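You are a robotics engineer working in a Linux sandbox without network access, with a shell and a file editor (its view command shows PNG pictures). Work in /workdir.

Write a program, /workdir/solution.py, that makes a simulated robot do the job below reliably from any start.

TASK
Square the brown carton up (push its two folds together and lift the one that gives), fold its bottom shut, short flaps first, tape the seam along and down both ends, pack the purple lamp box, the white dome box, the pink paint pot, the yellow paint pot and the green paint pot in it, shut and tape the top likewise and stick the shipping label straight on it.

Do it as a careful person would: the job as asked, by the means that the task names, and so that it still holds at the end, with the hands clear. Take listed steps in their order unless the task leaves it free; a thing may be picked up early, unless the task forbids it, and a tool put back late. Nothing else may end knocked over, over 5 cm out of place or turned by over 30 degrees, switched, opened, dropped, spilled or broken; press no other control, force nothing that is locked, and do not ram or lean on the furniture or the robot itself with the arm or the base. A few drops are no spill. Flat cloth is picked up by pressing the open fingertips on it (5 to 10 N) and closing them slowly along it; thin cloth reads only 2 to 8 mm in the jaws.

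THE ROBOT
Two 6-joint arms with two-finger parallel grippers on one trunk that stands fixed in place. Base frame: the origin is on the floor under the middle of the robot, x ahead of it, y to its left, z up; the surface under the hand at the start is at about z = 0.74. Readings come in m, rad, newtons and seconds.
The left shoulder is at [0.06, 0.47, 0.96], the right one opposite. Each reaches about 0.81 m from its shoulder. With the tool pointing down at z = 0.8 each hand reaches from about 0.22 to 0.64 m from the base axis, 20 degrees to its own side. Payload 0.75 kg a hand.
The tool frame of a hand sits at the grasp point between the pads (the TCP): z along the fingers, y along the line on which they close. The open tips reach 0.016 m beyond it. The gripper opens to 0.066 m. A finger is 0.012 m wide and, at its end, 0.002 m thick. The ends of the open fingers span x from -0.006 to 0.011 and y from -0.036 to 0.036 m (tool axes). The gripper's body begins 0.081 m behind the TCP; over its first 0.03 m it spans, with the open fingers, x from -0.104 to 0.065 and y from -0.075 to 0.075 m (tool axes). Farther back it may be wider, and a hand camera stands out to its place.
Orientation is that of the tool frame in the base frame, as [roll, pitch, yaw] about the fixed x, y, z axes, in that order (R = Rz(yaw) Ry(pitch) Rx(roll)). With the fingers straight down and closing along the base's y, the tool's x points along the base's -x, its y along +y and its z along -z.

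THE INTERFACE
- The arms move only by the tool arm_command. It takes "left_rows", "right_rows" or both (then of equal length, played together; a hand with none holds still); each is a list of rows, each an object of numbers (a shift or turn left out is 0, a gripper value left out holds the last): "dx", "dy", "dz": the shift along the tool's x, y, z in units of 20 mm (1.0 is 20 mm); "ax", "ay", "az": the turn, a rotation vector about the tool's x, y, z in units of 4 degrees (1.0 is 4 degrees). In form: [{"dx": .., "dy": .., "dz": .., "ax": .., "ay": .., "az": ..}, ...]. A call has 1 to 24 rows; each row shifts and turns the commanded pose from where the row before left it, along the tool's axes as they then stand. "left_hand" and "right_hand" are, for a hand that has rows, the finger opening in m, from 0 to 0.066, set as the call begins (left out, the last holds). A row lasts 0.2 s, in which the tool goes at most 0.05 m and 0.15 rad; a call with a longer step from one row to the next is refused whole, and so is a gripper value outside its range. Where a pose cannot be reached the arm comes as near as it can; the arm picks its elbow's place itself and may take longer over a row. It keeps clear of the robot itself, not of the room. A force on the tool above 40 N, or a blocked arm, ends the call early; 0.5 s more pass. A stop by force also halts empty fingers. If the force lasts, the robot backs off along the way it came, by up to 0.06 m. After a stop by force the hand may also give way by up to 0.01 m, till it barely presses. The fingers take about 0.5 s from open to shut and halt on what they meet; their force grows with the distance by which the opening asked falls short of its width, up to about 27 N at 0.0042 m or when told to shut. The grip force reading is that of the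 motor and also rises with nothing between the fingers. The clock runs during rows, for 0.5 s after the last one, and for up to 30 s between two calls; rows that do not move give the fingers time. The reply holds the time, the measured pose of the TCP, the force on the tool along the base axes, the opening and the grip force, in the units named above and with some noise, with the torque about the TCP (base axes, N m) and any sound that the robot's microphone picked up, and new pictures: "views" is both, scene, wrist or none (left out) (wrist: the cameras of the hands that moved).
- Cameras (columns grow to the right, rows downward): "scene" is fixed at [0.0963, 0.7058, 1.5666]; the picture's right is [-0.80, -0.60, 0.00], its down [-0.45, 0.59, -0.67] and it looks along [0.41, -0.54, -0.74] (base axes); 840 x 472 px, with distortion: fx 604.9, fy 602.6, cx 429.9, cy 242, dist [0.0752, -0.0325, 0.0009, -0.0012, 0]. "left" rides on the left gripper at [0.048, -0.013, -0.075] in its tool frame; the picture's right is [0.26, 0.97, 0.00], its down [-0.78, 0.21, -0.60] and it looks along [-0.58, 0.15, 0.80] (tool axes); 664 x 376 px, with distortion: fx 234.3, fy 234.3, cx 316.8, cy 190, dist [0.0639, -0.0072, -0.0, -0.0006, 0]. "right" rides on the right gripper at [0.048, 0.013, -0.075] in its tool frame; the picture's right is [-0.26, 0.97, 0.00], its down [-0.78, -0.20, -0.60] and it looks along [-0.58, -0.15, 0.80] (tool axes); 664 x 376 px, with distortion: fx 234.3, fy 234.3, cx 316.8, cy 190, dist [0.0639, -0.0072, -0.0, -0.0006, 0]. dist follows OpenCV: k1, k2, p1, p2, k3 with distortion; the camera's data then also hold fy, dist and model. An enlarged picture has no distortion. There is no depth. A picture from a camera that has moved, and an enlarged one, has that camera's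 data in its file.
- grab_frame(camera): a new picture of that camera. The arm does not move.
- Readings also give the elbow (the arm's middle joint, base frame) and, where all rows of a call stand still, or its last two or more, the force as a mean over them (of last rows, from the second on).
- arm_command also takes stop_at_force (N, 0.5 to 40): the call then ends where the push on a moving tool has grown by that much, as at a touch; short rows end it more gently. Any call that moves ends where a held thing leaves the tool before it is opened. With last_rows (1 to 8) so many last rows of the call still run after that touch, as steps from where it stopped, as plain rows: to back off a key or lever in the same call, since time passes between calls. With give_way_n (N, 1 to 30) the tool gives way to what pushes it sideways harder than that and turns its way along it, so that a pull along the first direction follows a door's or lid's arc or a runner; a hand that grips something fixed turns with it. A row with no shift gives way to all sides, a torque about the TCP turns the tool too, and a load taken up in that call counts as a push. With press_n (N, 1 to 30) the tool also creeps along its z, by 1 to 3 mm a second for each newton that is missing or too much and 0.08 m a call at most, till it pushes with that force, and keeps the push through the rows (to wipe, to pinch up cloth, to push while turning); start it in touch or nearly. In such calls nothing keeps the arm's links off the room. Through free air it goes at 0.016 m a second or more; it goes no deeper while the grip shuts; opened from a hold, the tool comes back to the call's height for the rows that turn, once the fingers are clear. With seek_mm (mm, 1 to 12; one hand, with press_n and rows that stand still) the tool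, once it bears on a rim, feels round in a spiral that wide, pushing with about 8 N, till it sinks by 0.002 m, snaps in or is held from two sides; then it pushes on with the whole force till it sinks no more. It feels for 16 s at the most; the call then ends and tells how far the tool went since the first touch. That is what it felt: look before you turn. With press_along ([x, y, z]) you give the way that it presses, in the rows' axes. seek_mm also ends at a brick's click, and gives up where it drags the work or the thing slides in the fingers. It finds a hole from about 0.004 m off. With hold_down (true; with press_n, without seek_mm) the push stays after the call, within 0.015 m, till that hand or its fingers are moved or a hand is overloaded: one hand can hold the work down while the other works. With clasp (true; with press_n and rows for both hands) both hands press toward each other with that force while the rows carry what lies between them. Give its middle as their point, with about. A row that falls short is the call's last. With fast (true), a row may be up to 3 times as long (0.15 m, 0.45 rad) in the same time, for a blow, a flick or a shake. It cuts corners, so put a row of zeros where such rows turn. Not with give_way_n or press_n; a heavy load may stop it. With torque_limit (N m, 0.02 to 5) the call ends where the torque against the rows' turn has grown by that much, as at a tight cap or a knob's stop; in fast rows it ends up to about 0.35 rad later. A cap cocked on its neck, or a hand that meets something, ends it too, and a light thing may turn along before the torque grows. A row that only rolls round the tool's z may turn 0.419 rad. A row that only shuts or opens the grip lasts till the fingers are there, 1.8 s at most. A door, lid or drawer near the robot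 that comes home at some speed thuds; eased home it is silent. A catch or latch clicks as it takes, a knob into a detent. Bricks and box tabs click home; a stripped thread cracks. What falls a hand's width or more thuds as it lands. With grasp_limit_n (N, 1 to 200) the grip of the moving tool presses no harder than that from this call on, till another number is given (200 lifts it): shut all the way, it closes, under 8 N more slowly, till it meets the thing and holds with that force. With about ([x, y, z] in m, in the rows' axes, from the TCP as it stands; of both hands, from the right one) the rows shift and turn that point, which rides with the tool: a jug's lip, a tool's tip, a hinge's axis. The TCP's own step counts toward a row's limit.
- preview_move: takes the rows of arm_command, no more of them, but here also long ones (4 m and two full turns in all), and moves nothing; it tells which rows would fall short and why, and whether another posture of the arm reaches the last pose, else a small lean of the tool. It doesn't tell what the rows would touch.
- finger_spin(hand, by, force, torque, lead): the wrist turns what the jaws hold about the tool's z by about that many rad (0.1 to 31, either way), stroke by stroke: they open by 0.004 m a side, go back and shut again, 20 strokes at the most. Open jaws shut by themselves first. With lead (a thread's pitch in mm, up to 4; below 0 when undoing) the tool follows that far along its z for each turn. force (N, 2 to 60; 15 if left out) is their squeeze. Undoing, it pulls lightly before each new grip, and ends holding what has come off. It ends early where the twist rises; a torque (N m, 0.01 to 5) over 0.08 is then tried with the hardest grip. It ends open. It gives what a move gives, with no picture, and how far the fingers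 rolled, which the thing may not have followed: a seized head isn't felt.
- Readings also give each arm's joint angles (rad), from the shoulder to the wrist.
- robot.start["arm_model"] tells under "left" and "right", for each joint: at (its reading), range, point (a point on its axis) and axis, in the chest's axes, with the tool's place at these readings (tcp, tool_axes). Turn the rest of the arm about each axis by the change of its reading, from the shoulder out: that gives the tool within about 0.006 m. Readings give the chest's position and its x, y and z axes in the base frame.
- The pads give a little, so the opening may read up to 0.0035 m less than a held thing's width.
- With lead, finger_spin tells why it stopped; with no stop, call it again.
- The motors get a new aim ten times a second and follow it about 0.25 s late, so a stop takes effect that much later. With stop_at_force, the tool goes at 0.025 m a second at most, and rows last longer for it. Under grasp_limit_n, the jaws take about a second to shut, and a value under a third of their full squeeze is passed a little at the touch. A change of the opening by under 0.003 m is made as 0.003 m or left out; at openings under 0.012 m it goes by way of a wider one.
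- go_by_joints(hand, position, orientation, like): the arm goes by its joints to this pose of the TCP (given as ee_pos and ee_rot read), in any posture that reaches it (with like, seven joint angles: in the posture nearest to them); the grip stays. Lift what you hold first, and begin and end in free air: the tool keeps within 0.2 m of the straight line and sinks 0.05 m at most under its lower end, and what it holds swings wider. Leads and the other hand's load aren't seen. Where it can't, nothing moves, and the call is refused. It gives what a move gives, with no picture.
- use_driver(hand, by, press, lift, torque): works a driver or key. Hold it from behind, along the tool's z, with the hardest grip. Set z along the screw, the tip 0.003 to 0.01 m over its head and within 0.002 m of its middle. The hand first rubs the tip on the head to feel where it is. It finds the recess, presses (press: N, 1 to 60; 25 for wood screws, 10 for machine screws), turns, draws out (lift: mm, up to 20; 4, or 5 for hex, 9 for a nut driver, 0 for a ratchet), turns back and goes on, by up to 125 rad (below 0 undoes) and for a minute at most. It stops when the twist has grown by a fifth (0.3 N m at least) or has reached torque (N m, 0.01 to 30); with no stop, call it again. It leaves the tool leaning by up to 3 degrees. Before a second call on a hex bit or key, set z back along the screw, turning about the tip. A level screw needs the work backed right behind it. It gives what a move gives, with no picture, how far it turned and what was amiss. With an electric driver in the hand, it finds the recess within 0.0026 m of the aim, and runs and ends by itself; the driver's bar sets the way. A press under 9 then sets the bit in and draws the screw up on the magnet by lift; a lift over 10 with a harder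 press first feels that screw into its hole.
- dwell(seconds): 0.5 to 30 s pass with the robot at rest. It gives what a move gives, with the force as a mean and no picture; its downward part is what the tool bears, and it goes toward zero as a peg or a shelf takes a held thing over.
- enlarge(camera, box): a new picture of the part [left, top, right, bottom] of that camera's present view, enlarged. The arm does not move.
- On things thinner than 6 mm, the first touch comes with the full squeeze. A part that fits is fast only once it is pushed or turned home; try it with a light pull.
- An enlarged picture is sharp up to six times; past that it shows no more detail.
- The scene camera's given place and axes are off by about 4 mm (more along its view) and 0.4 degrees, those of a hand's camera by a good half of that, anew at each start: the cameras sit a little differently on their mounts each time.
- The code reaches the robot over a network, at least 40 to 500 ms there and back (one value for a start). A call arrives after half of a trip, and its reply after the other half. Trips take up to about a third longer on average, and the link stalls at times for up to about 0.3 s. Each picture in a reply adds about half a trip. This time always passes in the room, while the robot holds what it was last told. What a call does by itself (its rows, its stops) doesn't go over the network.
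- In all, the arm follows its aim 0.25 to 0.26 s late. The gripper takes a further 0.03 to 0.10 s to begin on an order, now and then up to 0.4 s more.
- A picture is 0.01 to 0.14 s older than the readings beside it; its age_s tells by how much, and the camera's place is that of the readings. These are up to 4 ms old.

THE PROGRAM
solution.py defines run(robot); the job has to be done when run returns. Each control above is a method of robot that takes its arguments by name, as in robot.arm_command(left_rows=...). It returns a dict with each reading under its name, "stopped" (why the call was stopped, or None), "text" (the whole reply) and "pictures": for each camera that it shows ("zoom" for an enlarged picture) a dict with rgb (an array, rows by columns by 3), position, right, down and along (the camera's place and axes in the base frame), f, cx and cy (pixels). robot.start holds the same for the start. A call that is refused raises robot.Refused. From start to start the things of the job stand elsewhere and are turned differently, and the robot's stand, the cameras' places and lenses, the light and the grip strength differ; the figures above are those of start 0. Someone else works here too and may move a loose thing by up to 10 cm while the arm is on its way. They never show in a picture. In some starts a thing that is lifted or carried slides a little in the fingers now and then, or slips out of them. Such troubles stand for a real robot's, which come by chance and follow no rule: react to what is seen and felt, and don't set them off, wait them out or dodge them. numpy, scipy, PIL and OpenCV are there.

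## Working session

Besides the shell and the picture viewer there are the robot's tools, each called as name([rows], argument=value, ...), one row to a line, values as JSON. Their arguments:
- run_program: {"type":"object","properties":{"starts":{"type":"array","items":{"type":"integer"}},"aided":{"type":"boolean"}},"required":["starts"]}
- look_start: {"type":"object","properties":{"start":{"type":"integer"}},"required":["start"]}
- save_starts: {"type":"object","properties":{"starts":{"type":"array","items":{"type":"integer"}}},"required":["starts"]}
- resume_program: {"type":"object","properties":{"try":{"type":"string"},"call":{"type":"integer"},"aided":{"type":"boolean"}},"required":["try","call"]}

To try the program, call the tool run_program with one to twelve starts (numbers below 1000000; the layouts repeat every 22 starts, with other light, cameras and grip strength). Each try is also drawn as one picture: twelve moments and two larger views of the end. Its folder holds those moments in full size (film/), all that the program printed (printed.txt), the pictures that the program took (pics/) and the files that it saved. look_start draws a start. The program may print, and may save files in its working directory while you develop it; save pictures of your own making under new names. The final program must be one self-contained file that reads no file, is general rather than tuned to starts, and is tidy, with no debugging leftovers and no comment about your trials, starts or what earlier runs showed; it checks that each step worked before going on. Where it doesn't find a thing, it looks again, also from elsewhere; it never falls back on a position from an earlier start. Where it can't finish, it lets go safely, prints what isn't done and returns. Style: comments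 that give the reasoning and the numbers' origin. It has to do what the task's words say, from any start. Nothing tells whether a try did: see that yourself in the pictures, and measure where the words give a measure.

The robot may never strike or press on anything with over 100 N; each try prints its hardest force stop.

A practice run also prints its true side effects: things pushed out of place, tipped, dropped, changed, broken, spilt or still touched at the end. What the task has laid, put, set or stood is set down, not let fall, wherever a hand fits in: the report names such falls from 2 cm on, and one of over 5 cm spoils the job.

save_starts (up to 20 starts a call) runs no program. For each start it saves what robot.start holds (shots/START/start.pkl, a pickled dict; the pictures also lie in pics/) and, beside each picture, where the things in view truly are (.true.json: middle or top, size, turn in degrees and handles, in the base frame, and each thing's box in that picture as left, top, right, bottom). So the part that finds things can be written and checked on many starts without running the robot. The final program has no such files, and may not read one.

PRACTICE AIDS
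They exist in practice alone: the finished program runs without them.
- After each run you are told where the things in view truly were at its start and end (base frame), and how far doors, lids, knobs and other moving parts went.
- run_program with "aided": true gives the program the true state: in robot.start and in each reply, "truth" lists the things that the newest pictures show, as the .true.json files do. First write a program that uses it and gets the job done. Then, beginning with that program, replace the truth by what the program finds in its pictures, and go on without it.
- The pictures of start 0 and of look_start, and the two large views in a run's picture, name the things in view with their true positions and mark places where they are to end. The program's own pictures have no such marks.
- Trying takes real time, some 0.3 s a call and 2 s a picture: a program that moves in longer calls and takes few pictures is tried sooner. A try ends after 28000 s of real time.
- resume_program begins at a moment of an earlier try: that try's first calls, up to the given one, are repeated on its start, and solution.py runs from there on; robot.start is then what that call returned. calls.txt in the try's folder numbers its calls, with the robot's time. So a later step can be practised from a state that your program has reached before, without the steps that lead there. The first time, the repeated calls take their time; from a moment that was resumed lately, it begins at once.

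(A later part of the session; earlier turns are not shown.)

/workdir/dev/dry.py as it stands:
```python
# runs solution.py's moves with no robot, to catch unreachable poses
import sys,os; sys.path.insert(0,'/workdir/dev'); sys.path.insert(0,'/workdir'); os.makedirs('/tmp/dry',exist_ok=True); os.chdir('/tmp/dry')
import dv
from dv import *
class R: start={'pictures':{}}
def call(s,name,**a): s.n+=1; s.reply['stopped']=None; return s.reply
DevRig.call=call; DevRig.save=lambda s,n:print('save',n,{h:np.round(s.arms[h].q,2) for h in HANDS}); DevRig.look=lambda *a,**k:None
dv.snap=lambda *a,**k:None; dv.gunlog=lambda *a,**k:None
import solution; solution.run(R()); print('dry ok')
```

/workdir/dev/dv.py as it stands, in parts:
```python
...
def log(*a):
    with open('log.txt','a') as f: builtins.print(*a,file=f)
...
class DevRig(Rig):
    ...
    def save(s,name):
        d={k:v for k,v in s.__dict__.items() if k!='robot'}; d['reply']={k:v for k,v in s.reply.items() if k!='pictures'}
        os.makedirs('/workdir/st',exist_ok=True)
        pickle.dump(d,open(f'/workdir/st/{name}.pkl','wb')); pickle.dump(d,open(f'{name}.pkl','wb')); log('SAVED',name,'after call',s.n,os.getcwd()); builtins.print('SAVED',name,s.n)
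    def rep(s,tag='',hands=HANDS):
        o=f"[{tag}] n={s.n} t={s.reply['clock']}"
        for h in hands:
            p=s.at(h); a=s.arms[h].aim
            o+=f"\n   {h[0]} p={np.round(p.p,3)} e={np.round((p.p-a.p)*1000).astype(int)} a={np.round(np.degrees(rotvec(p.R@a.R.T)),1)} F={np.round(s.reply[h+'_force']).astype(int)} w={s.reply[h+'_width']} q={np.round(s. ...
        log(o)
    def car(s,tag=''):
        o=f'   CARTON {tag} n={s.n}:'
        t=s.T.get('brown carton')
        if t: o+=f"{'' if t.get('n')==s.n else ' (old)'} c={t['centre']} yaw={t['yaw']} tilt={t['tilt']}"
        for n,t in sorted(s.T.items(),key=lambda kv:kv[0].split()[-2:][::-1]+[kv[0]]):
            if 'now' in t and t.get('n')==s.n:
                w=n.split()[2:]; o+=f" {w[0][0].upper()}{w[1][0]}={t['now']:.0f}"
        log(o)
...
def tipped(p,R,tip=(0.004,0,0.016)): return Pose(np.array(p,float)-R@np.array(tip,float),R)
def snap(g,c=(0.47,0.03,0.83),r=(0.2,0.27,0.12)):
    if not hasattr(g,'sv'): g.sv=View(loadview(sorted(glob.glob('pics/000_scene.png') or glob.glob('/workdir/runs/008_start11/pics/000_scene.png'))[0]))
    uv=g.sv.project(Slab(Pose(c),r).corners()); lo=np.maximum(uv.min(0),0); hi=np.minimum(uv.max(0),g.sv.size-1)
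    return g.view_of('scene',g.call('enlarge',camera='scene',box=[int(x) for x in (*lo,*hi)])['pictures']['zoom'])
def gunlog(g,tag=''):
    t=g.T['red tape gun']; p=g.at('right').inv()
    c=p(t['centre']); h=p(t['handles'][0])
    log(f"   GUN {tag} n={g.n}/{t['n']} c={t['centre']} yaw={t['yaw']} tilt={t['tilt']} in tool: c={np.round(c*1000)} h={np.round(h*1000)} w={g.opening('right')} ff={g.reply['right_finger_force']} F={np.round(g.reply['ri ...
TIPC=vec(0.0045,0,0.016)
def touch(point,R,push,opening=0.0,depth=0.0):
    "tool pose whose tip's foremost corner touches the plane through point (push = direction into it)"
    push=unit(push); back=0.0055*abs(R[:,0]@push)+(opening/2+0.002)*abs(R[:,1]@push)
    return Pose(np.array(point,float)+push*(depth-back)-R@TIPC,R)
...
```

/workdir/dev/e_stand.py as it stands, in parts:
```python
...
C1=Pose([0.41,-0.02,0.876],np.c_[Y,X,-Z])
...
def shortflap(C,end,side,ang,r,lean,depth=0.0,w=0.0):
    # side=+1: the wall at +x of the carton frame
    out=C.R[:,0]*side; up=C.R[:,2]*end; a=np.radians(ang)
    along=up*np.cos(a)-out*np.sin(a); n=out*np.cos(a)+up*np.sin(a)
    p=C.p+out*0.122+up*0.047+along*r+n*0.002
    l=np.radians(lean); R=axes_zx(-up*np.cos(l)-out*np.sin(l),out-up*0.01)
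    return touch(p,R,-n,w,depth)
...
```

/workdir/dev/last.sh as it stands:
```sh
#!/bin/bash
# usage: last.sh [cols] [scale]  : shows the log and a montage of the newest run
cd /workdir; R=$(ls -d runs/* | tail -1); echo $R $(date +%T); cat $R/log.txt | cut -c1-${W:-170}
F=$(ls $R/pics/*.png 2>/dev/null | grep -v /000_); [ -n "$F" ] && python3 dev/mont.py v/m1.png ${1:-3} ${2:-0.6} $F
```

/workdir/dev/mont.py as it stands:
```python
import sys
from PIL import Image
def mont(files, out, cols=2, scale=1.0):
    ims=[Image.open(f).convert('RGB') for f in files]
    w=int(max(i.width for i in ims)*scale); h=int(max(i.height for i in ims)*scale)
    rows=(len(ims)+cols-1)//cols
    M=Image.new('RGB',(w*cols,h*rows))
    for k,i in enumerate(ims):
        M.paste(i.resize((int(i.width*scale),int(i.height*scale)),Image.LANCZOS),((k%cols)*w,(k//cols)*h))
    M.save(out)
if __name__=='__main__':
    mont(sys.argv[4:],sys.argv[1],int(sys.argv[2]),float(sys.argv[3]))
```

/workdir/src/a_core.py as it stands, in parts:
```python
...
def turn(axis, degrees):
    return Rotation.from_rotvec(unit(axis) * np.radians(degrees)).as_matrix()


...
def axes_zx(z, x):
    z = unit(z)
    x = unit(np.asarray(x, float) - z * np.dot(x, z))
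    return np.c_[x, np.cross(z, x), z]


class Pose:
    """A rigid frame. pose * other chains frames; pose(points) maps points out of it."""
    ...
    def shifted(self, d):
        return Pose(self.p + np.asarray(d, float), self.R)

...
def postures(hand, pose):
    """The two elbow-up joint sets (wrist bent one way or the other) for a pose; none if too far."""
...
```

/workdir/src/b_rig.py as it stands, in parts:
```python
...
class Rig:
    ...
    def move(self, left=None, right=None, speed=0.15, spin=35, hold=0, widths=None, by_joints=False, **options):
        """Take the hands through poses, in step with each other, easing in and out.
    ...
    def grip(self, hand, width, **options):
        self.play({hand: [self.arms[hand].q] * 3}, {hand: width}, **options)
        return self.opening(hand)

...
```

View /workdir/v/m1.png

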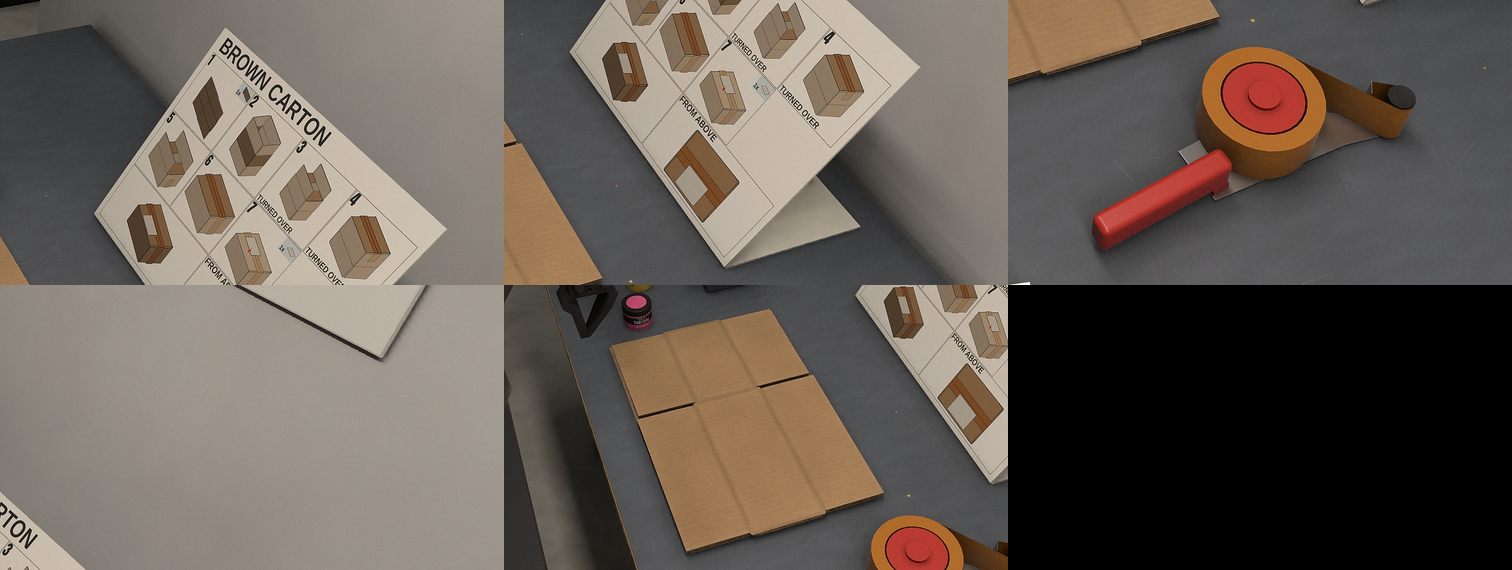

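```bash
cd /workdir && cat > solution.py <<'EOF'
import sys; sys.path.insert(0,'/workdir/dev')
from dv import *
C2=Pose([0.41,-0.02,0.876])
def longflap(C,end,side,ang,r,lean,depth=0.0,w=0.0,flip=1,x=0):
    out=Y*side; up=Z; a=np.radians(ang)
    along=up*np.cos(a)-out*np.sin(a); n=out*np.cos(a)+up*np.sin(a)
    p=C.p+out*0.087+up*0.051+along*r+n*0.002+X*x
    l=np.radians(lean); R=axes_zx(-up*np.cos(l)-out*np.sin(l),out*flip)
    return touch(p,R,-n,w,depth)
Rh=axes_zx(turn(Y,-25)@-Z,-X)
hold=lambda z,x=-0.09,w=0.066: touch(C2.p+[x,0,0.053+z],Rh,-Z,0)
Rw=axes_zx(turn(X,8)@-Z,-Y)
wedge=lambda z: tipped(C2.p+[0,-0.012,0.047+z],Rw,TIPC)
def run(robot):
    g=DevRig(robot,'/workdir/runs/033_start11/yawed.pkl')
    L=lambda a,l,r=0.06: longflap(C2,-1,1,a,r,l); Rr=lambda a,l,r=0.06: longflap(C2,-1,-1,a,r,l)
    A=lambda a,l=65: longflap(C2,-1,1,a,0.06,l,flip=-1)
    g.move(g.left.aim.shifted([0,0.1,0.03]),g.right.aim.shifted([0,-0.02,0.06]))
    g.move(A(-5).shifted([0,0.04,0]),postures('right',tipped(C2.p+[0,-0.02,0.16],turn(X,20)@Rw,TIPC))[0],by_joints=True,widths={'right':0.066})
    g.move(right=wedge(0.04)); g.car()
    for z in (0.0,-0.010,-0.017):
        g.move(right=wedge(z),speed=0.04); g.rep(str(z),['right']); g.car()
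    for a in (-5,15,35,55):
        g.move(left=A(a),speed=0.05); g.rep(str(a)); g.car()
    snap(g,(0.44,0,0.93))
    g.grip('right',0.045); g.car(); g.move(right=[wedge(0.04).shifted([0,-0.008,0]),tipped(C2.p+[0,-0.03,0.16],turn(X,20)@Rw,TIPC)],speed=0.08); g.car(); g.save('wedged')
    g.move(left=[A(75,55),A(95,45)],speed=0.05); g.rep(); g.car()
    g.move(right=g.right.aim.shifted([0,-0.12,0.0]))
    g.move(right=Rr(-5,50).shifted([0,-0.04,0.03]),by_joints=True,widths={'right':0})
    g.move(right=Rr(-5,50))
    for b in (15,35,60,95):
        g.move(right=Rr(b,50),speed=0.06); g.rep(str(b)); g.car()
        if abs(g.reply['right_force'][1])>20: return
    snap(g,(0.44,0,0.88)); g.call('dwell',seconds=10); g.car(); g.save('shut')
    g.move([A(70,50),A(40,50),A(30,50).shifted([0,0.03,0.06])],[Rr(70,50),Rr(40,50),Rr(30,50).shifted([0,-0.12,0.06])],speed=0.05); g.car(); snap(g,(0.44,0,0.88)); g.save('roof')
EOF
python3 dev/dry.py
```

```text
save wedged {'left': array([0.62, 0.42, 1.71, 1.46, 0.83, 1.2 ]), 'right': array([ 0.74,  0.42,  1.09,  0.37,  1.31, -0.86])}
save shut {'left': array([0.72, 0.48, 1.51, 0.86, 0.78, 1.77]), 'right': array([ 0.64,  0.4 ,  1.66,  1.05,  0.78, -1.61])}
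save roof {'left': array([0.59, 0.23, 1.55, 0.87, 0.99, 1.8 ]), 'right': array([ 0.3 ,  0.05,  1.77,  0.91,  1.18, -1.58])}
dry ok
```

resume_program(try="033_start11", call=84, aided=true)

```text
start 11: the program ran to its end; ended at 288 s after 26 calls; force stops 0; side effects: none; picture: runs/038_start11/film.png
truly, at the start (base frame, m): brown carton middle [0.48, 0.085, 0.742], turned -90.0 degrees; purple lamp box middle [0.445, -0.481, 0.756], turned 147.0 degrees; brown carton inside top [0.435, 0.085, 0.828], turned -90.0 degrees; white dome box middle [0.313, -0.424, 0.76], turned 169.0 degrees; pink paint pot middle [0.404, 0.252, 0.76], turned 4.0 degrees; yellow paint pot middle [0.43, 0.347, 0.76], turned -136.0 degrees; green paint pot middle [0.457, 0.494, 0.76], turned -67.0 degrees; shipping label middle [0.555, 0.34, 0.815], turned -90.0 degrees; brown carton back bottom flap middle [0.386, -0.085, 0.752], turned to 0.0 degrees (shut 90.0, open 0.0); brown carton left bottom flap middle [0.39, 0.12, 0.749], turned to 0.0 degrees (shut 90.0, open 0.0); label feeder middle [0.581, 0.34, 0.777], turned -90.0 degrees; brown carton right bottom flap middle [0.39, -0.12, 0.745], turned to -0.0 degrees (shut 90.0, open 0.0); brown carton left wall middle [0.48, 0.12, 0.749], turned to 2.0 degrees (shut 90.0, open 0.0); brown carton front bottom flap middle [0.386, 0.085, 0.742], turned to 0.0 degrees (shut 90.0, open 0.0); brown carton back wall middle [0.48, -0.085, 0.752], turned to 178.0 degrees (shut 90.0, open 0.0); brown carton right wall middle [0.48, -0.12, 0.745], turned to 2.0 degrees (shut 90.0, open 0.0)
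truly, at the end (base frame, m): brown carton middle [0.416, 0.007, 0.876], turned -179.0 degrees; purple lamp box middle [0.445, -0.481, 0.756], turned 147.0 degrees; white dome box middle [0.313, -0.424, 0.76], turned 169.0 degrees; yellow paint pot middle [0.43, 0.347, 0.76], turned -136.0 degrees; green paint pot middle [0.457, 0.494, 0.76], turned -67.0 degrees; shipping label middle [0.555, 0.34, 0.815], turned -90.0 degrees; brown carton back bottom flap middle [0.418, -0.168, 0.97], turned to -1.2 degrees (shut 90.0, open 0.0); brown carton front bottom flap middle [0.416, 0.006, 0.97], turned to 0.9 degrees (shut 90.0, open 0.0); brown carton back wall middle [0.418, -0.167, 0.876], turned to 90.9 degrees (shut 90.0, open 0.0); brown carton right bottom flap middle [0.337, -0.082, 0.934], turned to 75.4 degrees (shut 90.0, open 0.0); brown carton left bottom flap middle [0.497, -0.078, 0.934], turned to 75.5 degrees (shut 90.0, open 0.0); brown carton right wall middle [0.295, -0.083, 0.876], turned to 89.1 degrees (shut 90.0, open 0.0); brown carton back top flap middle [0.418, -0.167, 0.783], turned to -0.1 degrees (shut 90.0, open 0.0); brown carton right top flap middle [0.295, -0.082, 0.787], turned to -0.0 degrees (shut 90.0, open 0.0); brown carton left top flap middle [0.539, -0.077, 0.787], turned to -0.0 degrees (shut 90.0, open 0.0); red tape gun middle [0.559, -0.336, 0.769], turned 10.0 degrees
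truly, parts that move: brown carton back bottom flap turns from 90 (shut) to 0 (open) degrees: 0 at the start, -1.7 to 11.3 on the way, -1.2 at the end; brown carton left bottom flap turns from 90 (shut) to 0 (open) degrees: 0 at the start, 0 to 104.9 on the way, 75.5 at the end; brown carton right bottom flap turns from 90 (shut) to 0 (open) degrees: -0 at the start, -0 to 108.8 on the way, 75.4 at the end; brown carton left wall turns from 90 (shut) to 0 (open) degrees: 2 at the start, 2 to 89.9 on the way, 89.9 at the end; brown carton front bottom flap turns from 90 (shut) to 0 (open) degrees: 0 at the start, 0 to 8.7 on the way, 0.9 at the end; brown carton back wall turns from 90 (shut) to 0 (open) degrees: 178 at the start, 90 to 178 on the way, 90.9 at the end; brown carton right wall turns from 90 (shut) to 0 (open) degrees: 2 at the start, 2 to 89.9 on the way, 89.1 at the end; brown carton back top flap turns from 90 (shut) to 0 (open) degrees: 0.2 at the start, -3 to 8.9 on the way, -0.1 at the end
SAVED wedged 98
SAVED shut 108
SAVED roof 110
```

```bash
cd /workdir && W=200 dev/last.sh 3 0.6 | sed 's/ q=.*//'
```

```text
runs/038_start11 07:28:48
   CARTON  n=88: c=[0.409, 0.067, 0.876] yaw=-179.0 tilt=90 Bb=-0 Fb=0 Lb=76 Rb=75 Bt=0 Lt=-0 Rt=-0 Bw=90 Rw=90
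[0.0] n=89 t=242.6
   r p=[ 0.411 -0.031  0.942] e=[ 1 -1  3] a=[ 0.1 -0.5  0.1] F=[5 7 7] w=0.0626
   CARTON  n=89: c=[0.409, 0.068, 0.876] yaw=-179.0 tilt=90 Bb=-0 Fb=0 Lb=81 Rb=82 Bt=-0 Lt=-0 Rt=-0 Bw=90 Rw=90
[-0.01] n=90 t=244.0
   r p=[ 0.411 -0.031  0.935] e=[ 1 -1  5] a=[ 0.3 -0.7  0.2] F=[2 2 7] w=0.0605
   CARTON  n=90: c=[0.409, 0.068, 0.876] yaw=-179.0 tilt=90 Bb=-2 Fb=0 Lb=86 Rb=88 Bt=-0 Lt=-0 Rt=-0 Bw=90 Rw=90
[-0.017] n=91 t=245.4
   r p=[ 0.411 -0.031  0.922] e=[ 1 -1  0] a=[-0.2 -0.3  0.2] F=[1 2 2] w=0.0605
   CARTON  n=91: c=[0.409, 0.068, 0.876] yaw=-179.0 tilt=90 Bb=-2 Fb=0 Lb=95 Rb=96 Bt=-0 Lt=-0 Rt=-0 Bw=90 Rw=90
[-5] n=92 t=247.4
   l p=[0.409 0.094 0.987] e=[-1  1 -2] a=[ 0.1  0.5 -0.1] F=[-5  2 -1] w=0.0
   r p=[ 0.41  -0.032  0.92 ] e=[ 0 -2 -3] a=[-0.4 -0.1  0.3] F=[1 2 2] w=0.064
   CARTON  n=92: c=[0.405, 0.068, 0.886] yaw=-179.0 tilt=90 Bb=-2 Fb=0 Lb=100 Rb=105 Bt=-0 Lt=-0 Rt=-0 Bw=90 Rw=90
[15] n=93 t=249.0
   l p=[0.411 0.074 0.987] e=[ 1  3 -1] a=[0.2 0.2 0.1] F=[-5  6  0] w=0.0
   r p=[ 0.411 -0.032  0.919] e=[ 1 -2 -3] a=[-0.3 -0.2  0.1] F=[ 0 -1  1] w=0.064
   CARTON  n=93: c=[0.411, 0.069, 0.895] yaw=-180.0 tilt=96 Bb=-2 Fb=3 Lb=101 Rb=103 Bt=-0 Lt=-0 Rt=-0 Bw=91 Rw=89
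[35] n=94 t=250.6
   l p=[0.416 0.058 0.981] e=[6 6 1] a=[ 0.1 -0.1  0.9] F=[-4 12  3] w=0.0
   r p=[ 0.415 -0.037  0.919] e=[ 5 -7 -4] a=[-0.8 -0.3 -0.4] F=[ 1 -6  2] w=0.0648
   CARTON  n=94: c=[0.416, 0.059, 0.904] yaw=-180.0 tilt=100 Bb=-1 Fb=9 Lb=104 Rb=106 Bt=2 Lt=-0 Rt=-0 Bw=91 Rw=89
[55] n=95 t=252.2
   l p=[0.416 0.043 0.97 ] e=[6 6 2] a=[-0.  -0.   0.8] F=[-4 11  3] w=0.0
   r p=[ 0.415 -0.037  0.919] e=[ 5 -7 -4] a=[-0.8 -0.3 -0.3] F=[ 0 -6  3] w=0.0651
   CARTON  n=95: c=[0.418, 0.042, 0.909] yaw=-180.0 tilt=103 Bb=-1 Fb=5 Lb=105 Rb=109 Bt=7 Lt=-0 Rt=-0 Bw=92 Rw=88
   CARTON  n=97: c=[0.415, 0.038, 0.909] yaw=-180.0 tilt=103 Bb=-1 Fb=3 Lb=92 Rb=100 Bt=9 Ft=1 Rt=-0 Bw=91 Lw=89 Rw=89
   CARTON  n=98: c=[0.413, 0.035, 0.92] yaw=-180.0 tilt=107 Bb=-1 Fb=1 Lb=76 Rb=76 Ft=1 Lt=-0 Rt=-0 Bw=90 Lw=90 Rw=90
SAVED wedged after call 98 /workdir/runs/038_start11
[] n=99 t=259.1
   l p=[0.409 0.023 0.935] e=[-1  2 -1] a=[ 0.1  0.2 -0.1] F=[-6  4  0] w=0.0
   r p=[ 0.411 -0.056  1.05 ] e=[ 1 -3 -2] a=[-0.3  0.2 -0.1] F=[6 6 2] w=0.0444
   CARTON  n=99: c=[0.411, 0.006, 0.876] yaw=-175.0 tilt=90 Bb=-1 Fb=1 Lb=75 Rb=75 Ft=0 Lt=-0 Rt=-0 Bw=92 Lw=88 Rw=88
[15] n=103 t=265.9
   l p=[0.41  0.022 0.936] e=[0 1 0] a=[ 0.2 -0.2 -0.3] F=[-4  4  0] w=0.0
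   r p=[ 0.411 -0.108  1.003] e=[ 1 -3  3] a=[ 0.3 -0.2 -0.3] F=[-4 -5  4] w=0.0
   CARTON  n=103: c=[0.407, 0.006, 0.876] yaw=-175.0 tilt=90 Bb=9 Fb=1 Lb=75 Rb=75 Ft=0 Lt=-0 Rt=-0 Bw=90 Lw=90 Rw=90
[35] n=104 t=267.5
   l p=[0.41  0.022 0.936] e=[0 1 0] a=[ 0.2 -0.2 -0.3] F=[-3  3  1] w=0.0
   r p=[ 0.411 -0.085  0.991] e=[ 1 -1  0] a=[-0.2 -0.  -0. ] F=[-3 -5 -1] w=0.0
   CARTON  n=104: c=[0.407, 0.005, 0.876] yaw=-175.0 tilt=90 Bb=-0 Fb=1 Lb=75 Rb=75 Ft=0 Lt=-0 Rt=-0 Bw=90 Lw=90 Rw=90
[60] n=105 t=269.1
   l p=[0.413 0.024 0.935] e=[ 3  3 -1] a=[ 0.3 -0.3 -0.1] F=[-2  6  1] w=0.0
   r p=[ 0.414 -0.072  0.98 ] e=[ 4 -5  6] a=[ 0.  -0.5 -0.7] F=[ -7 -10   7] w=0.0
   CARTON  n=105: c=[0.408, 0.007, 0.876] yaw=-175.0 tilt=90 Bb=10 Fb=1 Lb=75 Rb=75 Bt=0 Ft=2 Lt=-0 Bw=90 Lw=90 Rw=90
[95] n=106 t=270.9
   l p=[0.419 0.031 0.932] e=[ 9 10 -4] a=[ 1.  -0.5  0.5] F=[-2 14  3] w=0.0
   r p=[ 0.421 -0.065  0.974] e=[11 -9 32] a=[ 2.2 -2.6 -1.6] F=[ -2 -16  26] w=0.0
   CARTON  n=106: c=[0.411, 0.015, 0.876] yaw=-176.0 tilt=90 Bb=10 Fb=1 Lb=76 Rb=76 Bt=-3 Ft=4 Lt=-0 Bw=90 Lw=90 Rw=90
   CARTON  n=108: c=[0.411, 0.015, 0.876] yaw=-176.0 tilt=90 Bb=11 Fb=1 Lb=77 Rb=77 Bt=-3 Lt=-0 Rt=-0 Bw=90 Rw=90
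SAVED shut after call 108 /workdir/runs/038_start11
   CARTON  n=109: c=[0.416, 0.007, 0.876] yaw=-179.0 tilt=90 Bb=-1 Fb=1 Lb=76 Rb=75 Bt=-0 Lt=-0 Rt=-0 Bw=91 Rw=89
SAVED roof after call 110 /workdir/runs/038_start11
```

View /workdir/v/m1.png

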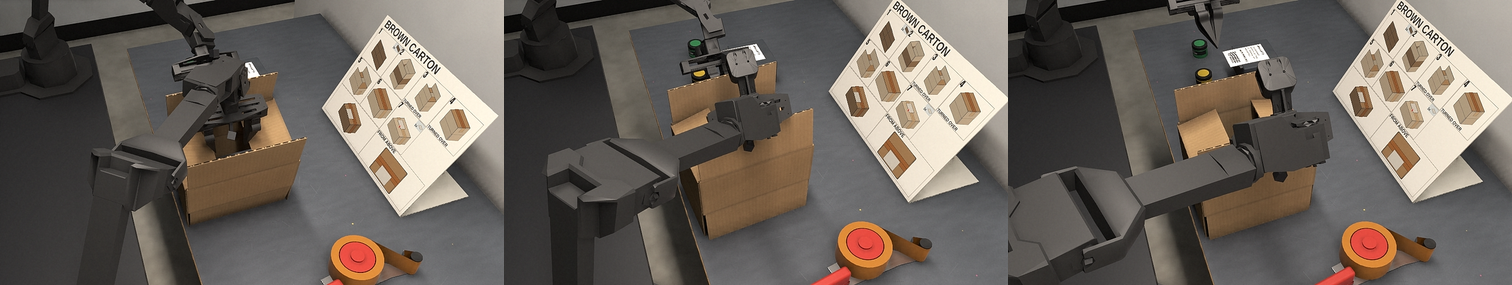

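```bash
cd /workdir
cat > solution.py <<'EOF'
import sys; sys.path.insert(0,'/workdir/dev')
from dv import *
from e_stand import shortflap,C1
def run(robot):
    g=DevRig(robot,'/workdir/runs/032_start11/short.pkl')
    L=lambda a,l,r=0.05: shortflap(C1,-1,1,a,r,l); Rr=lambda a,l,r=0.05: shortflap(C1,-1,-1,a,r,l)
    log(L(90,30).R)
    for a,l in ((80,35),(105,28),(125,20),(140,10),(150,5),(160,0)):
        g.move(L(a,l),Rr(a,l),speed=0.06); g.rep(str(a)); g.car()
    snap(g,(0.44,0,0.88)); g.call('dwell',seconds=15); g.rep('held'); g.car()
    g.move([L(130,15),L(100,30),L(70,40)],[Rr(130,15),Rr(100,30),Rr(70,40)],speed=0.05); g.rep(); g.car(); snap(g,(0.44,0,0.88)); g.save('short2')
EOF
python3 dev/dry.py; cat /tmp/dry/log.txt | tail -40 | head -5
```

```text
save short2 {'left': array([ 0.67,  0.38,  1.55,  0.72,  0.87, -1.28]), 'right': array([ 0.6 ,  0.31,  1.66,  0.75,  0.89, -1.38])}
dry ok
   l p=[0.408 0.088 0.998] e=[-2 67 62] a=[  -0.3 -132.3 -121.5] F=[-5  4  0] w=0.0 q=[ 0.58  0.27  1.67  0.95  0.9  -1.49]
   r p=[ 0.41  -0.13   0.997] e=[  0 -74  55] a=[-0.3 -0.  -0.1] F=[-4 -3 -1] w=0.0 q=[ 0.49  0.21  1.76 -2.17 -0.95  1.56]
   CARTON  n=105: (old) c=[0.409, 0.067, 0.876] yaw=-179.0 tilt=90
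   CARTON  n=106: (old) c=[0.409, 0.067, 0.876] yaw=-179.0 tilt=90
   CARTON  n=107: (old) c=[0.409, 0.067, 0.876] yaw=-179.0 tilt=90
```

resume_program(try="032_start11", call=73, aided=true)

```text
start 11: the program crashed; ended at 212 s after 6 calls; force stops 1, the hardest at 40 N; side effects: parcel left bottom is still touched; parcel right bottom is still touched; picture: runs/039_start11/film.png
truly, at the start (base frame, m): brown carton middle [0.48, 0.085, 0.742], turned -90.0 degrees; purple lamp box middle [0.445, -0.481, 0.756], turned 147.0 degrees; brown carton inside top [0.435, 0.085, 0.828], turned -90.0 degrees; white dome box middle [0.313, -0.424, 0.76], turned 169.0 degrees; pink paint pot middle [0.404, 0.252, 0.76], turned 4.0 degrees; yellow paint pot middle [0.43, 0.347, 0.76], turned -136.0 degrees; green paint pot middle [0.457, 0.494, 0.76], turned -67.0 degrees; shipping label middle [0.555, 0.34, 0.815], turned -90.0 degrees; brown carton back bottom flap middle [0.386, -0.085, 0.752], turned to 0.0 degrees (shut 90.0, open 0.0); brown carton left bottom flap middle [0.39, 0.12, 0.749], turned to 0.0 degrees (shut 90.0, open 0.0); label feeder middle [0.581, 0.34, 0.777], turned -90.0 degrees; brown carton right bottom flap middle [0.39, -0.12, 0.745], turned to -0.0 degrees (shut 90.0, open 0.0); brown carton left wall middle [0.48, 0.12, 0.749], turned to 2.0 degrees (shut 90.0, open 0.0); brown carton front bottom flap middle [0.386, 0.085, 0.742], turned to 0.0 degrees (shut 90.0, open 0.0); brown carton back wall middle [0.48, -0.085, 0.752], turned to 178.0 degrees (shut 90.0, open 0.0); brown carton right wall middle [0.48, -0.12, 0.745], turned to 2.0 degrees (shut 90.0, open 0.0)
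truly, at the end (base frame, m): brown carton middle [0.337, -0.018, 0.876], turned -90.0 degrees; purple lamp box middle [0.445, -0.481, 0.756], turned 147.0 degrees; white dome box middle [0.313, -0.424, 0.76], turned 169.0 degrees; yellow paint pot middle [0.43, 0.347, 0.76], turned -136.0 degrees; green paint pot middle [0.457, 0.494, 0.76], turned -67.0 degrees; shipping label middle [0.555, 0.34, 0.815], turned -90.0 degrees; brown carton right bottom flap middle [0.424, -0.127, 0.883], turned to 159.6 degrees (shut 90.0, open 0.0); brown carton left bottom flap middle [0.423, 0.087, 0.883], turned to 159.9 degrees (shut 90.0, open 0.0); brown carton right wall middle [0.424, -0.142, 0.876], turned to 88.3 degrees (shut 90.0, open 0.0); brown carton left wall middle [0.423, 0.102, 0.876], turned to 88.3 degrees (shut 90.0, open 0.0); brown carton left top flap middle [0.423, 0.102, 0.787], turned to 0.0 degrees (shut 90.0, open 0.0); brown carton right top flap middle [0.424, -0.142, 0.787], turned to -0.0 degrees (shut 90.0, open 0.0); brown carton back wall middle [0.51, -0.022, 0.876], turned to 91.7 degrees (shut 90.0, open 0.0); brown carton back bottom flap middle [0.51, -0.022, 0.97], turned to 0.0 degrees (shut 90.0, open 0.0); brown carton front bottom flap middle [0.337, -0.018, 0.97], turned to 0.2 degrees (shut 90.0, open 0.0); brown carton back top flap middle [0.51, -0.022, 0.783], turned to 0.9 degrees (shut 90.0, open 0.0)
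truly, parts that move: brown carton back bottom flap turns from 90 (shut) to 0 (open) degrees: 0 at the start, 0 to 0.2 on the way, 0 at the end; brown carton left bottom flap turns from 90 (shut) to 0 (open) degrees: 0 at the start, 0 to 164.7 on the way, 159.9 at the end; brown carton right bottom flap turns from 90 (shut) to 0 (open) degrees: -0 at the start, -0 to 164.2 on the way, 159.6 at the end; brown carton left wall turns from 90 (shut) to 0 (open) degrees: 2 at the start, 2 to 89.5 on the way, 88.3 at the end; brown carton front bottom flap turns from 90 (shut) to 0 (open) degrees: 0 at the start, 0 to 0.2 on the way, 0.2 at the end; brown carton back wall turns from 90 (shut) to 0 (open) degrees: 178 at the start, 90.5 to 178 on the way, 91.7 at the end; brown carton right wall turns from 90 (shut) to 0 (open) degrees: 2 at the start, 2 to 89.5 on the way, 88.3 at the end; brown carton right top flap turns from 90 (shut) to 0 (open) degrees: -0 at the start, -0 to -0 on the way, -0 at the end
Traceback (most recent call last):
  File "solution.py", line 9, in run
    g.move(L(a,l),Rr(a,l),speed=0.06); g.rep(str(a)); g.car()
    ~~~~~~^^^^^^^^^^^^^^^^^^^^^^^^^^^
  File "/workdir/src/b_rig.py", line 152, in move
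    return self.play(tracks, widths, **options)
           ~~~~~~~~~^^^^^^^^^^^^^^^^^^^^^^^^^^^
  File "/workdir/src/b_rig.py", line 118, in play
    self.after_stop(tracks, reply)
    ~~~~~~~~~~~~~~~^^^^^^^^^^^^^^^
  File "/workdir/src/b_rig.py", line 125, in after_stop
    raise Trouble(f"a move was stopped ({reply['stopped']})")
dv.Trouble: a move was stopped (stopped in row 2 (left hand): the force on the tool passed its limit at 40 N (the readings are from after the stop) (hand on the other arm); the commanded pose is now the measured one)
```

```bash
cd /workdir && W=200 dev/last.sh 3 0.6 | sed 's/ q=.*//'
```

```text
runs/039_start11 07:32:07
[[ 0.     1.    -0.   ]
 [ 0.866 -0.    -0.5  ]
 [-0.5    0.    -0.866]]
[80] n=74 t=204.4
   l p=[0.409 0.06  0.953] e=[-1  1  1] a=[-0.2  0.1 -0.1] F=[-4  4  0] w=0.0
   r p=[ 0.409 -0.099  0.951] e=[-1  0 -1] a=[0.  0.1 0.1] F=[-4 -3  0] w=0.0
   CARTON  n=74: c=[0.324, -0.018, 0.876] yaw=-90.0 tilt=90 Bb=0 Fb=0 Lb=78 Rb=79 Ft=1 Lt=-0 Rt=-0 Bw=90 Lw=90 Rw=90
[105] n=75 t=205.8
   l p=[0.41  0.056 0.934] e=[0 1 2] a=[ 0.  -0.  -0.1] F=[-6  6  2] w=0.0
   r p=[ 0.41  -0.097  0.933] e=[ 0 -2  1] a=[ 0.  -0.2 -0.1] F=[-5 -5  2] w=0.0
   CARTON  n=75: c=[0.325, -0.018, 0.876] yaw=-90.0 tilt=90 Bb=0 Fb=0 Lb=102 Rb=102 Ft=0 Lt=-0 Rt=-0 Bw=90 Lw=90 Rw=90
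[125] n=76 t=207.3
   l p=[0.407 0.056 0.92 ] e=[-3 -2  4] a=[-0.3  0.1 -0.2] F=[-5  4  1] w=0.0
   r p=[ 0.409 -0.098  0.918] e=[-1  1  2] a=[0.5 0.  0.4] F=[-4 -2  2] w=0.0
   CARTON  n=76: c=[0.325, -0.018, 0.876] yaw=-90.0 tilt=90 Bb=0 Fb=0 Lb=120 Rb=120 Ft=0 Lt=-0 Rt=-0 Bw=90 Lw=90 Rw=90
[140] n=77 t=208.9
   l p=[0.416 0.069 0.909] e=[6 6 4] a=[-0.1 -0.4  0.3] F=[-7 17  2] w=0.0
   r p=[ 0.416 -0.111  0.909] e=[ 6 -8  3] a=[ 0.1 -0.3 -0.9] F=[ -5 -16   1] w=0.0
   CARTON  n=77: c=[0.325, -0.018, 0.876] yaw=-90.0 tilt=90 Bb=0 Fb=0 Lb=142 Rb=145 Bt=0 Lt=-0 Rt=-0 Bw=90 Lw=90 Rw=90
[150] n=78 t=210.1
   l p=[0.422 0.08  0.904] e=[12 12  5] a=[-0.  -0.4  0.4] F=[-6 25  0] w=0.0
   r p=[ 0.422 -0.122  0.903] e=[ 12 -15   4] a=[ 0.3 -0.3 -1.1] F=[ -5 -25   1] w=0.0
   CARTON  n=78: c=[0.325, -0.02, 0.876] yaw=-89.0 tilt=90 Bb=0 Fb=0 Lb=165 Rb=164 Bt=1 Lt=-0 Rt=-0 Bw=91 Lw=89 Rw=89
   call 79 stopped in row 2 (left hand): the force on the tool passed its limit at 40 N (the readings are from after the stop) (hand on the other arm); the commanded pose is now the measured one ['sto
```

View /workdir/v/m1.png

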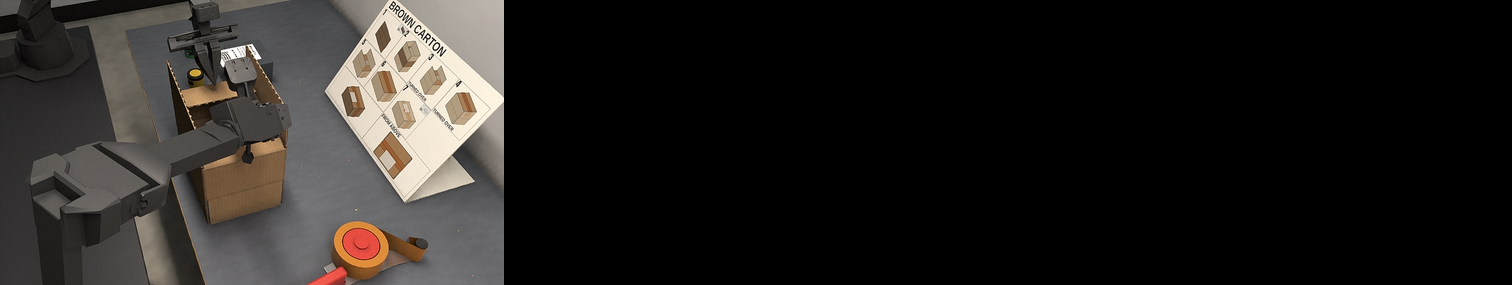

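```bash
cd /workdir && cat runs/033_start11/solution.py; cat runs/034_start11/solution.py; cat runs/022_start11/solution.py; for r in 023 024 025 026; do echo == $r; cat runs/${r}_start11/solution.py; done
```

```text
import sys; sys.path.insert(0,'/workdir/dev')
from dv import *
C1=Pose([0.411,-0.018,0.876],np.c_[Y,X,-Z])
C2=Pose([0.41,-0.02,0.876],turn(Z,-90)@C1.R)
az=np.radians(38)
GR=tipped([-0.0,0.087,-0.108],axes_zy([np.sin(az),0,np.cos(az)],-Y))
def longflap(C,end,side,ang,r,lean,depth=0.0,w=0.0):
    out=Y*side; up=Z; a=np.radians(ang)
    along=up*np.cos(a)-out*np.sin(a); n=out*np.cos(a)+up*np.sin(a)
    p=C.p+out*0.087+up*0.051+along*r+n*0.002
    l=np.radians(lean); R=axes_zx(-up*np.cos(l)-out*np.sin(l),out-up*0.01)
    return touch(p,R,-n,w,depth)
Rh=axes_zx(turn(Y,-25)@-Z,-X)
hold=lambda z,x=-0.09,w=0.066: touch(C2.p+[x,0,0.053+z],Rh,-Z,0)
def run(robot):
    g=DevRig(robot,'/workdir/st/short.pkl')
    g.move(g.left.aim.shifted([0,0.05,0.1]),g.right.aim.shifted([0,-0.05,0.1]))
    g.move(left=g.left.aim.shifted([0,0.15,0]))
    g.move(right=C1*GR*Pose([0,0,-0.06]),by_joints=True,widths={'right':0.04})
    g.move(right=C1*GR); g.grip('right',0); g.car()
    g.move(right=[Pose(C1.p+[0,0,0.012],turn(Z,-a)@C1.R)*GR for a in range(0,91,15)]+[C2.shifted([0,0,-0.001])*GR],speed=0.1,spin=25)
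    g.grip('right',0.04); g.move(right=g.right.aim*Pose([0,0,-0.07])); g.car(); parts(g)
    L=lambda a,l,r=0.06: longflap(C2,-1,1,a,r,l); Rr=lambda a,l,r=0.06: longflap(C2,-1,-1,a,r,l)
    g.move(right=g.right.aim.shifted([0,-0.08,0.02]))
    g.move(L(-5,50).shifted([0,0.04,0.03]),Rr(-5,50).shifted([0,-0.04,0.03]),by_joints=True,widths={'left':0,'right':0})
    g.move(L(-5,50),Rr(-5,50)); g.car(); g.save('yawed')
    for a,l in ((15,50),(30,50),(45,50),(70,50),(97,50)):
        g.move(L(a,l),Rr(a,l),speed=0.06); g.rep(str(a)); g.car()
    snap(g,(0.44,0,0.88)); g.call('dwell',seconds=15); g.rep('held'); g.car()
    g.move([L(70,50),L(30,50),L(20,50).shifted([0,0.03,0.06])],[Rr(70,50),Rr(30,50),Rr(20,50).shifted([0,-0.12,0.06])],speed=0.05); g.car(); parts(g); snap(g,(0.44,0,0.88))
    g.move(left=hold(0.1),by_joints=True,widths={'left':0.066}); g.car()
    for z in (0.04,0.02,0.0,-0.012):
        g.move(left=hold(z),speed=0.05); g.rep(str(z),['left']); g.car()
    snap(g,(0.44,0,0.88)); g.save('held')
import sys; sys.path.insert(0,'/workdir/dev')
from dv import *
C1=Pose([0.411,-0.018,0.876],np.c_[Y,X,-Z])
C2=Pose([0.41,-0.02,0.876],turn(Z,-90)@C1.R)
az=np.radians(38)
GR=tipped([-0.0,0.087,-0.108],axes_zy([np.sin(az),0,np.cos(az)],-Y))
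def shortflap(C,end,side,ang,r,lean,depth=0.0,w=0.0):
    # side=+1: the wall at +x of the carton frame
    out=C.R[:,0]*side; up=C.R[:,2]*end; a=np.radians(ang)
    along=up*np.cos(a)-out*np.sin(a); n=out*np.cos(a)+up*np.sin(a)
    p=C.p+out*0.122+up*0.047+along*r+n*0.002
    l=np.radians(lean); R=axes_zx(-up*np.cos(l)-out*np.sin(l),out-up*0.01)
    return touch(p,R,-n,w,depth)
def longflap(C,end,side,ang,r,lean,depth=0.0,w=0.0):
    out=Y*side; up=Z; a=np.radians(ang)
    along=up*np.cos(a)-out*np.sin(a); n=out*np.cos(a)+up*np.sin(a)
    p=C.p+out*0.087+up*0.051+along*r+n*0.002
    l=np.radians(lean); R=axes_zx(-up*np.cos(l)-out*np.sin(l),out-up*0.01)
    return touch(p,R,-n,w,depth)
Rh=axes_zx(turn(Y,-25)@-Z,-X)
hold=lambda z,x=-0.09,w=0.066: touch(C2.p+[x,0,0.053+z],Rh,-Z,0)
def run(robot):
    g=DevRig(robot,'/workdir/st/short.pkl')
    L=lambda a,l,r=0.06: shortflap(C1,-1,1,a,r,l); Rr=lambda a,l,r=0.06: shortflap(C1,-1,-1,a,r,l)
    for A in (130,135):
        g.move([L(90,40),L(110,35),L(A,30)],[Rr(90,40),Rr(110,35),Rr(A,30)],speed=0.05); g.call('dwell',seconds=30); g.car('held')
        g.move([L(100,35),L(60,45)],[Rr(100,35),Rr(60,45)],speed=0.05); g.car('rest')
    g.move(g.left.aim.shifted([0,0.05,0.1]),g.right.aim.shifted([0,-0.05,0.1]))
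    g.move(left=g.left.aim.shifted([0,0.15,0]))
    g.move(right=C1*GR*Pose([0,0,-0.06]),by_joints=True,widths={'right':0.04})
    g.move(right=C1*GR); g.grip('right',0); g.car()
    g.move(right=[Pose(C1.p+[0,0,0.012],turn(Z,-a)@C1.R)*GR for a in range(0,91,15)]+[C2.shifted([0,0,-0.001])*GR],speed=0.1,spin=25)
    g.grip('right',0.04); g.move(right=g.right.aim*Pose([0,0,-0.07])); g.car()
    L=lambda a,l,r=0.06: longflap(C2,-1,1,a,r,l); Rr=lambda a,l,r=0.06: longflap(C2,-1,-1,a,r,l)
    g.move(right=g.right.aim.shifted([0,-0.08,0.02]))
    g.move(L(-5,50).shifted([0,0.04,0.03]),Rr(-5,50).shifted([0,-0.04,0.03]),by_joints=True,widths={'left':0,'right':0})
    g.move(L(-5,50),Rr(-5,50)); g.car(); g.save('yawed')
    for a,l in ((15,50),(30,50),(45,50),(70,50),(97,50)):
        g.move(L(a,l),Rr(a,l),speed=0.06); g.rep(str(a)); g.car()
        if abs(g.reply['left_force'][1])>25: return
    snap(g,(0.44,0,0.88)); g.call('dwell',seconds=15); g.rep('held'); g.car()
    g.move([L(70,50),L(30,50),L(20,50).shifted([0,0.03,0.06])],[Rr(70,50),Rr(30,50),Rr(20,50).shifted([0,-0.12,0.06])],speed=0.05); g.car(); snap(g,(0.44,0,0.88))
    g.move(left=hold(0.1),by_joints=True,widths={'left':0.066}); g.car()
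    for z in (0.04,0.02,0.0,-0.012):
        g.move(left=hold(z),speed=0.05); g.rep(str(z),['left']); g.car()
    snap(g,(0.44,0,0.88)); g.save('held')
import sys; sys.path.insert(0,'/workdir/dev')
from dv import *
def run(robot):
    g=DevRig(robot,'/workdir/st/sq91.pkl')
    G=Pose([0.559,-0.336,0.769],turn(Z,10))
    H=tipped([-0.029,-0.017,-0.010],turn(Y,-18)@axes_zy(-Z,Y),(0.0045,0,0.016)); grip=G*H; log(H.R[:,2])
    g.move(right=g.right.aim.shifted([0,-0.06,0.03]))
    g.move(right=grip*Pose([0,0,-0.1]),by_joints=True,widths={'right':0.05})
    g.move(right=grip,speed=0.08); g.rep('down',['right']); gunlog(g)
    g.grip('right',0.0); gunlog(g,'shut')
    g.move(right=grip.shifted([0,0,0.07]),speed=0.05,hold=2); g.rep('up',['right']); gunlog(g)
    L=lambda z: tipped([0.483,0.10,z],axes_zx(turn(X,-30)@-Z,Y),(0.0045,0,0.016))
    def gun(x,y,theta,z=0.835):
        R=turn(Z,90-theta); return Pose(vec(x,y,z)-R@vec(0.1415,-0.05,0),R)*H
    g.move(L(0.96),gun(0.44,-0.22,40),speed=0.08,spin=20,widths={'left':0.066}); gunlog(g,'moved')
    g.move(L(0.908),gun(0.40,-0.15,20),speed=0.05,spin=20); g.rep(); gunlog(g,'near'); g.car(); snap(g); g.save('gun2')
    for y in (-0.139,-0.134,-0.129):
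        g.move(right=gun(0.40,y,20),speed=0.03,hold=2); g.rep('press',['right']); gunlog(g); g.car()
    for x in (0.43,0.47,0.52):
        g.move(right=gun(x,y,20),speed=0.03,hold=2); g.rep('roll',['right']); gunlog(g); g.car()
    snap(g); g.look('right'); g.save('gun3')
== 023
import sys; sys.path.insert(0,'/workdir/dev')
from dv import *
def run(robot):
    g=DevRig(robot,'/workdir/st/gun3.pkl')
    H=tipped([-0.029,-0.017,-0.010],turn(Y,-18)@axes_zy(-Z,Y),(0.0045,0,0.016))
    def gun(x,y,theta,z=0.835):
        R=turn(Z,90-theta); return Pose(vec(x,y,z)-R@vec(0.1415,-0.05,0),R)*H
    g.move(right=gun(0.54,-0.17,20),speed=0.03,hold=2); g.rep('off',['right']); gunlog(g); g.car()
    g.move(right=gun(0.56,-0.27,20),speed=0.05,hold=2); g.rep('off',['right']); gunlog(g); g.car()
    snap(g,(0.5,-0.18,0.83),(0.12,0.12,0.08)); g.look('right')
== 024
import sys; sys.path.insert(0,'/workdir/dev')
from dv import *
def aimcam(g,hand,eye,target,up):
    # tool pose whose camera sits at eye and shows target 22 deg above the picture's middle
    s=1 if hand=='left' else -1
    C=Pose([0.048,-0.013*s,-0.075],Rotation.from_matrix(np.c_[[0.26*s,0.97,0],[-0.78,0.21*s,-0.6],[-0.58,0.15*s,0.8]]).as_matrix())
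    z=unit(np.subtract(target,eye)); R=axes_zy(z,-np.array(up,float))@turn(X,-24)
    return Pose(eye,R)*C.inv()
def run(robot):
    g=DevRig(robot,'/workdir/st/sq91.pkl')
    G=Pose([0.559,-0.336,0.769],turn(Z,10)); nose=G([0.125,-0.035,0])
    g.move(right=g.right.aim.shifted([0,-0.06,0.03]))
    g.robot.start['pictures']={}
    for eye in ([0.09,-0.035,0.15],[0.06,0.09,0.125],[0.04,-0.16,0.12]):
        g.move(right=aimcam(g,'right',G(eye),nose,G.R@[-1,0,-0.1]),by_joints=True)
        v=g.look('right'); g.robot.start['pictures']['right']=v.picture
        z=g.look('right',Slab(Pose(nose),(0.04,0.04,0.03)).corners()); log(z.pose.p)
        pickle.dump((z.picture,z.pose.p,z.pose.R),open(f'z{g.n}.pkl','wb'))
== 025
import sys; sys.path.insert(0,'/workdir/dev')
from dv import *
def aimcam(hand,eye,target,up):
    s=1 if hand=='left' else -1
    C=Pose([0.048,-0.013*s,-0.075],Rotation.from_matrix(np.c_[[0.26*s,0.97,0],[-0.78,0.21*s,-0.6],[-0.58,0.15*s,0.8]]).as_matrix())
    z=unit(np.subtract(target,eye)); R=axes_zy(z,-np.array(up,float))@turn(X,-24)
    return Pose(eye,R)*C.inv()
def run(robot):
    g=DevRig(robot,'/workdir/st/sq91.pkl')
    G=Pose([0.559,-0.336,0.769],turn(Z,10)); nose=G([0.125,-0.035,0])
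    g.move(right=g.right.aim.shifted([0,-0.06,0.03]))
    g.robot.start['pictures']={}
    for eye,up in (([0.03,-0.035,0.16],[-1,0,-0.1]),([0.10,-0.035,0.16],[0,-1,0]),([0.07,-0.14,0.14],[0,-1,0])):
        g.move(right=aimcam('right',G(eye),nose,G.R@up),by_joints=True)
        v=g.look('right'); g.robot.start['pictures']['right']=v.picture
        z=g.look('right',Slab(Pose(nose),(0.05,0.05,0.03)).corners()); log(z.pose.p)
        pickle.dump((z.picture,z.pose.p,z.pose.R),open(f'z{g.n}.pkl','wb'))
== 026
import sys; sys.path.insert(0,'/workdir/dev')
from dv import *
H=tipped([-0.029,-0.017,-0.010],turn(Y,-18)@axes_zy(-Z,Y),(0.0045,0,0.016))
def gun(x,y,theta,z=0.825):
    R=turn(Z,90-theta); return Pose(vec(x,y,z)-R@vec(0.141,-0.053,0),R)*H
def run(robot):
    g=DevRig(robot,'/workdir/st/gun2.pkl')
    th=-40
    g.move(right=[gun(0.42,-0.19,10),gun(0.38,-0.16,th)],speed=0.05,spin=20); g.rep(); gunlog(g,'near'); g.car(); snap(g,(0.5,-0.15,0.83),(0.14,0.12,0.08))
    for y in (-0.139,-0.131,-0.123):
        g.move(right=gun(0.38,y,th),speed=0.03,hold=2); g.rep('press',['right']); gunlog(g); g.car()
    for x in (0.41,0.44,0.48):
        g.move(right=gun(x,y,th),speed=0.03,hold=2); g.rep('roll',['right']); gunlog(g); g.car()
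    snap(g,(0.5,-0.15,0.83),(0.14,0.12,0.08)); g.look('right'); g.save('gun4')
    g.move(right=gun(x,-0.18,th),speed=0.03,hold=2); g.rep('off',['right']); gunlog(g); g.car()
    snap(g,(0.5,-0.15,0.83),(0.14,0.12,0.08)); g.look('right')
```

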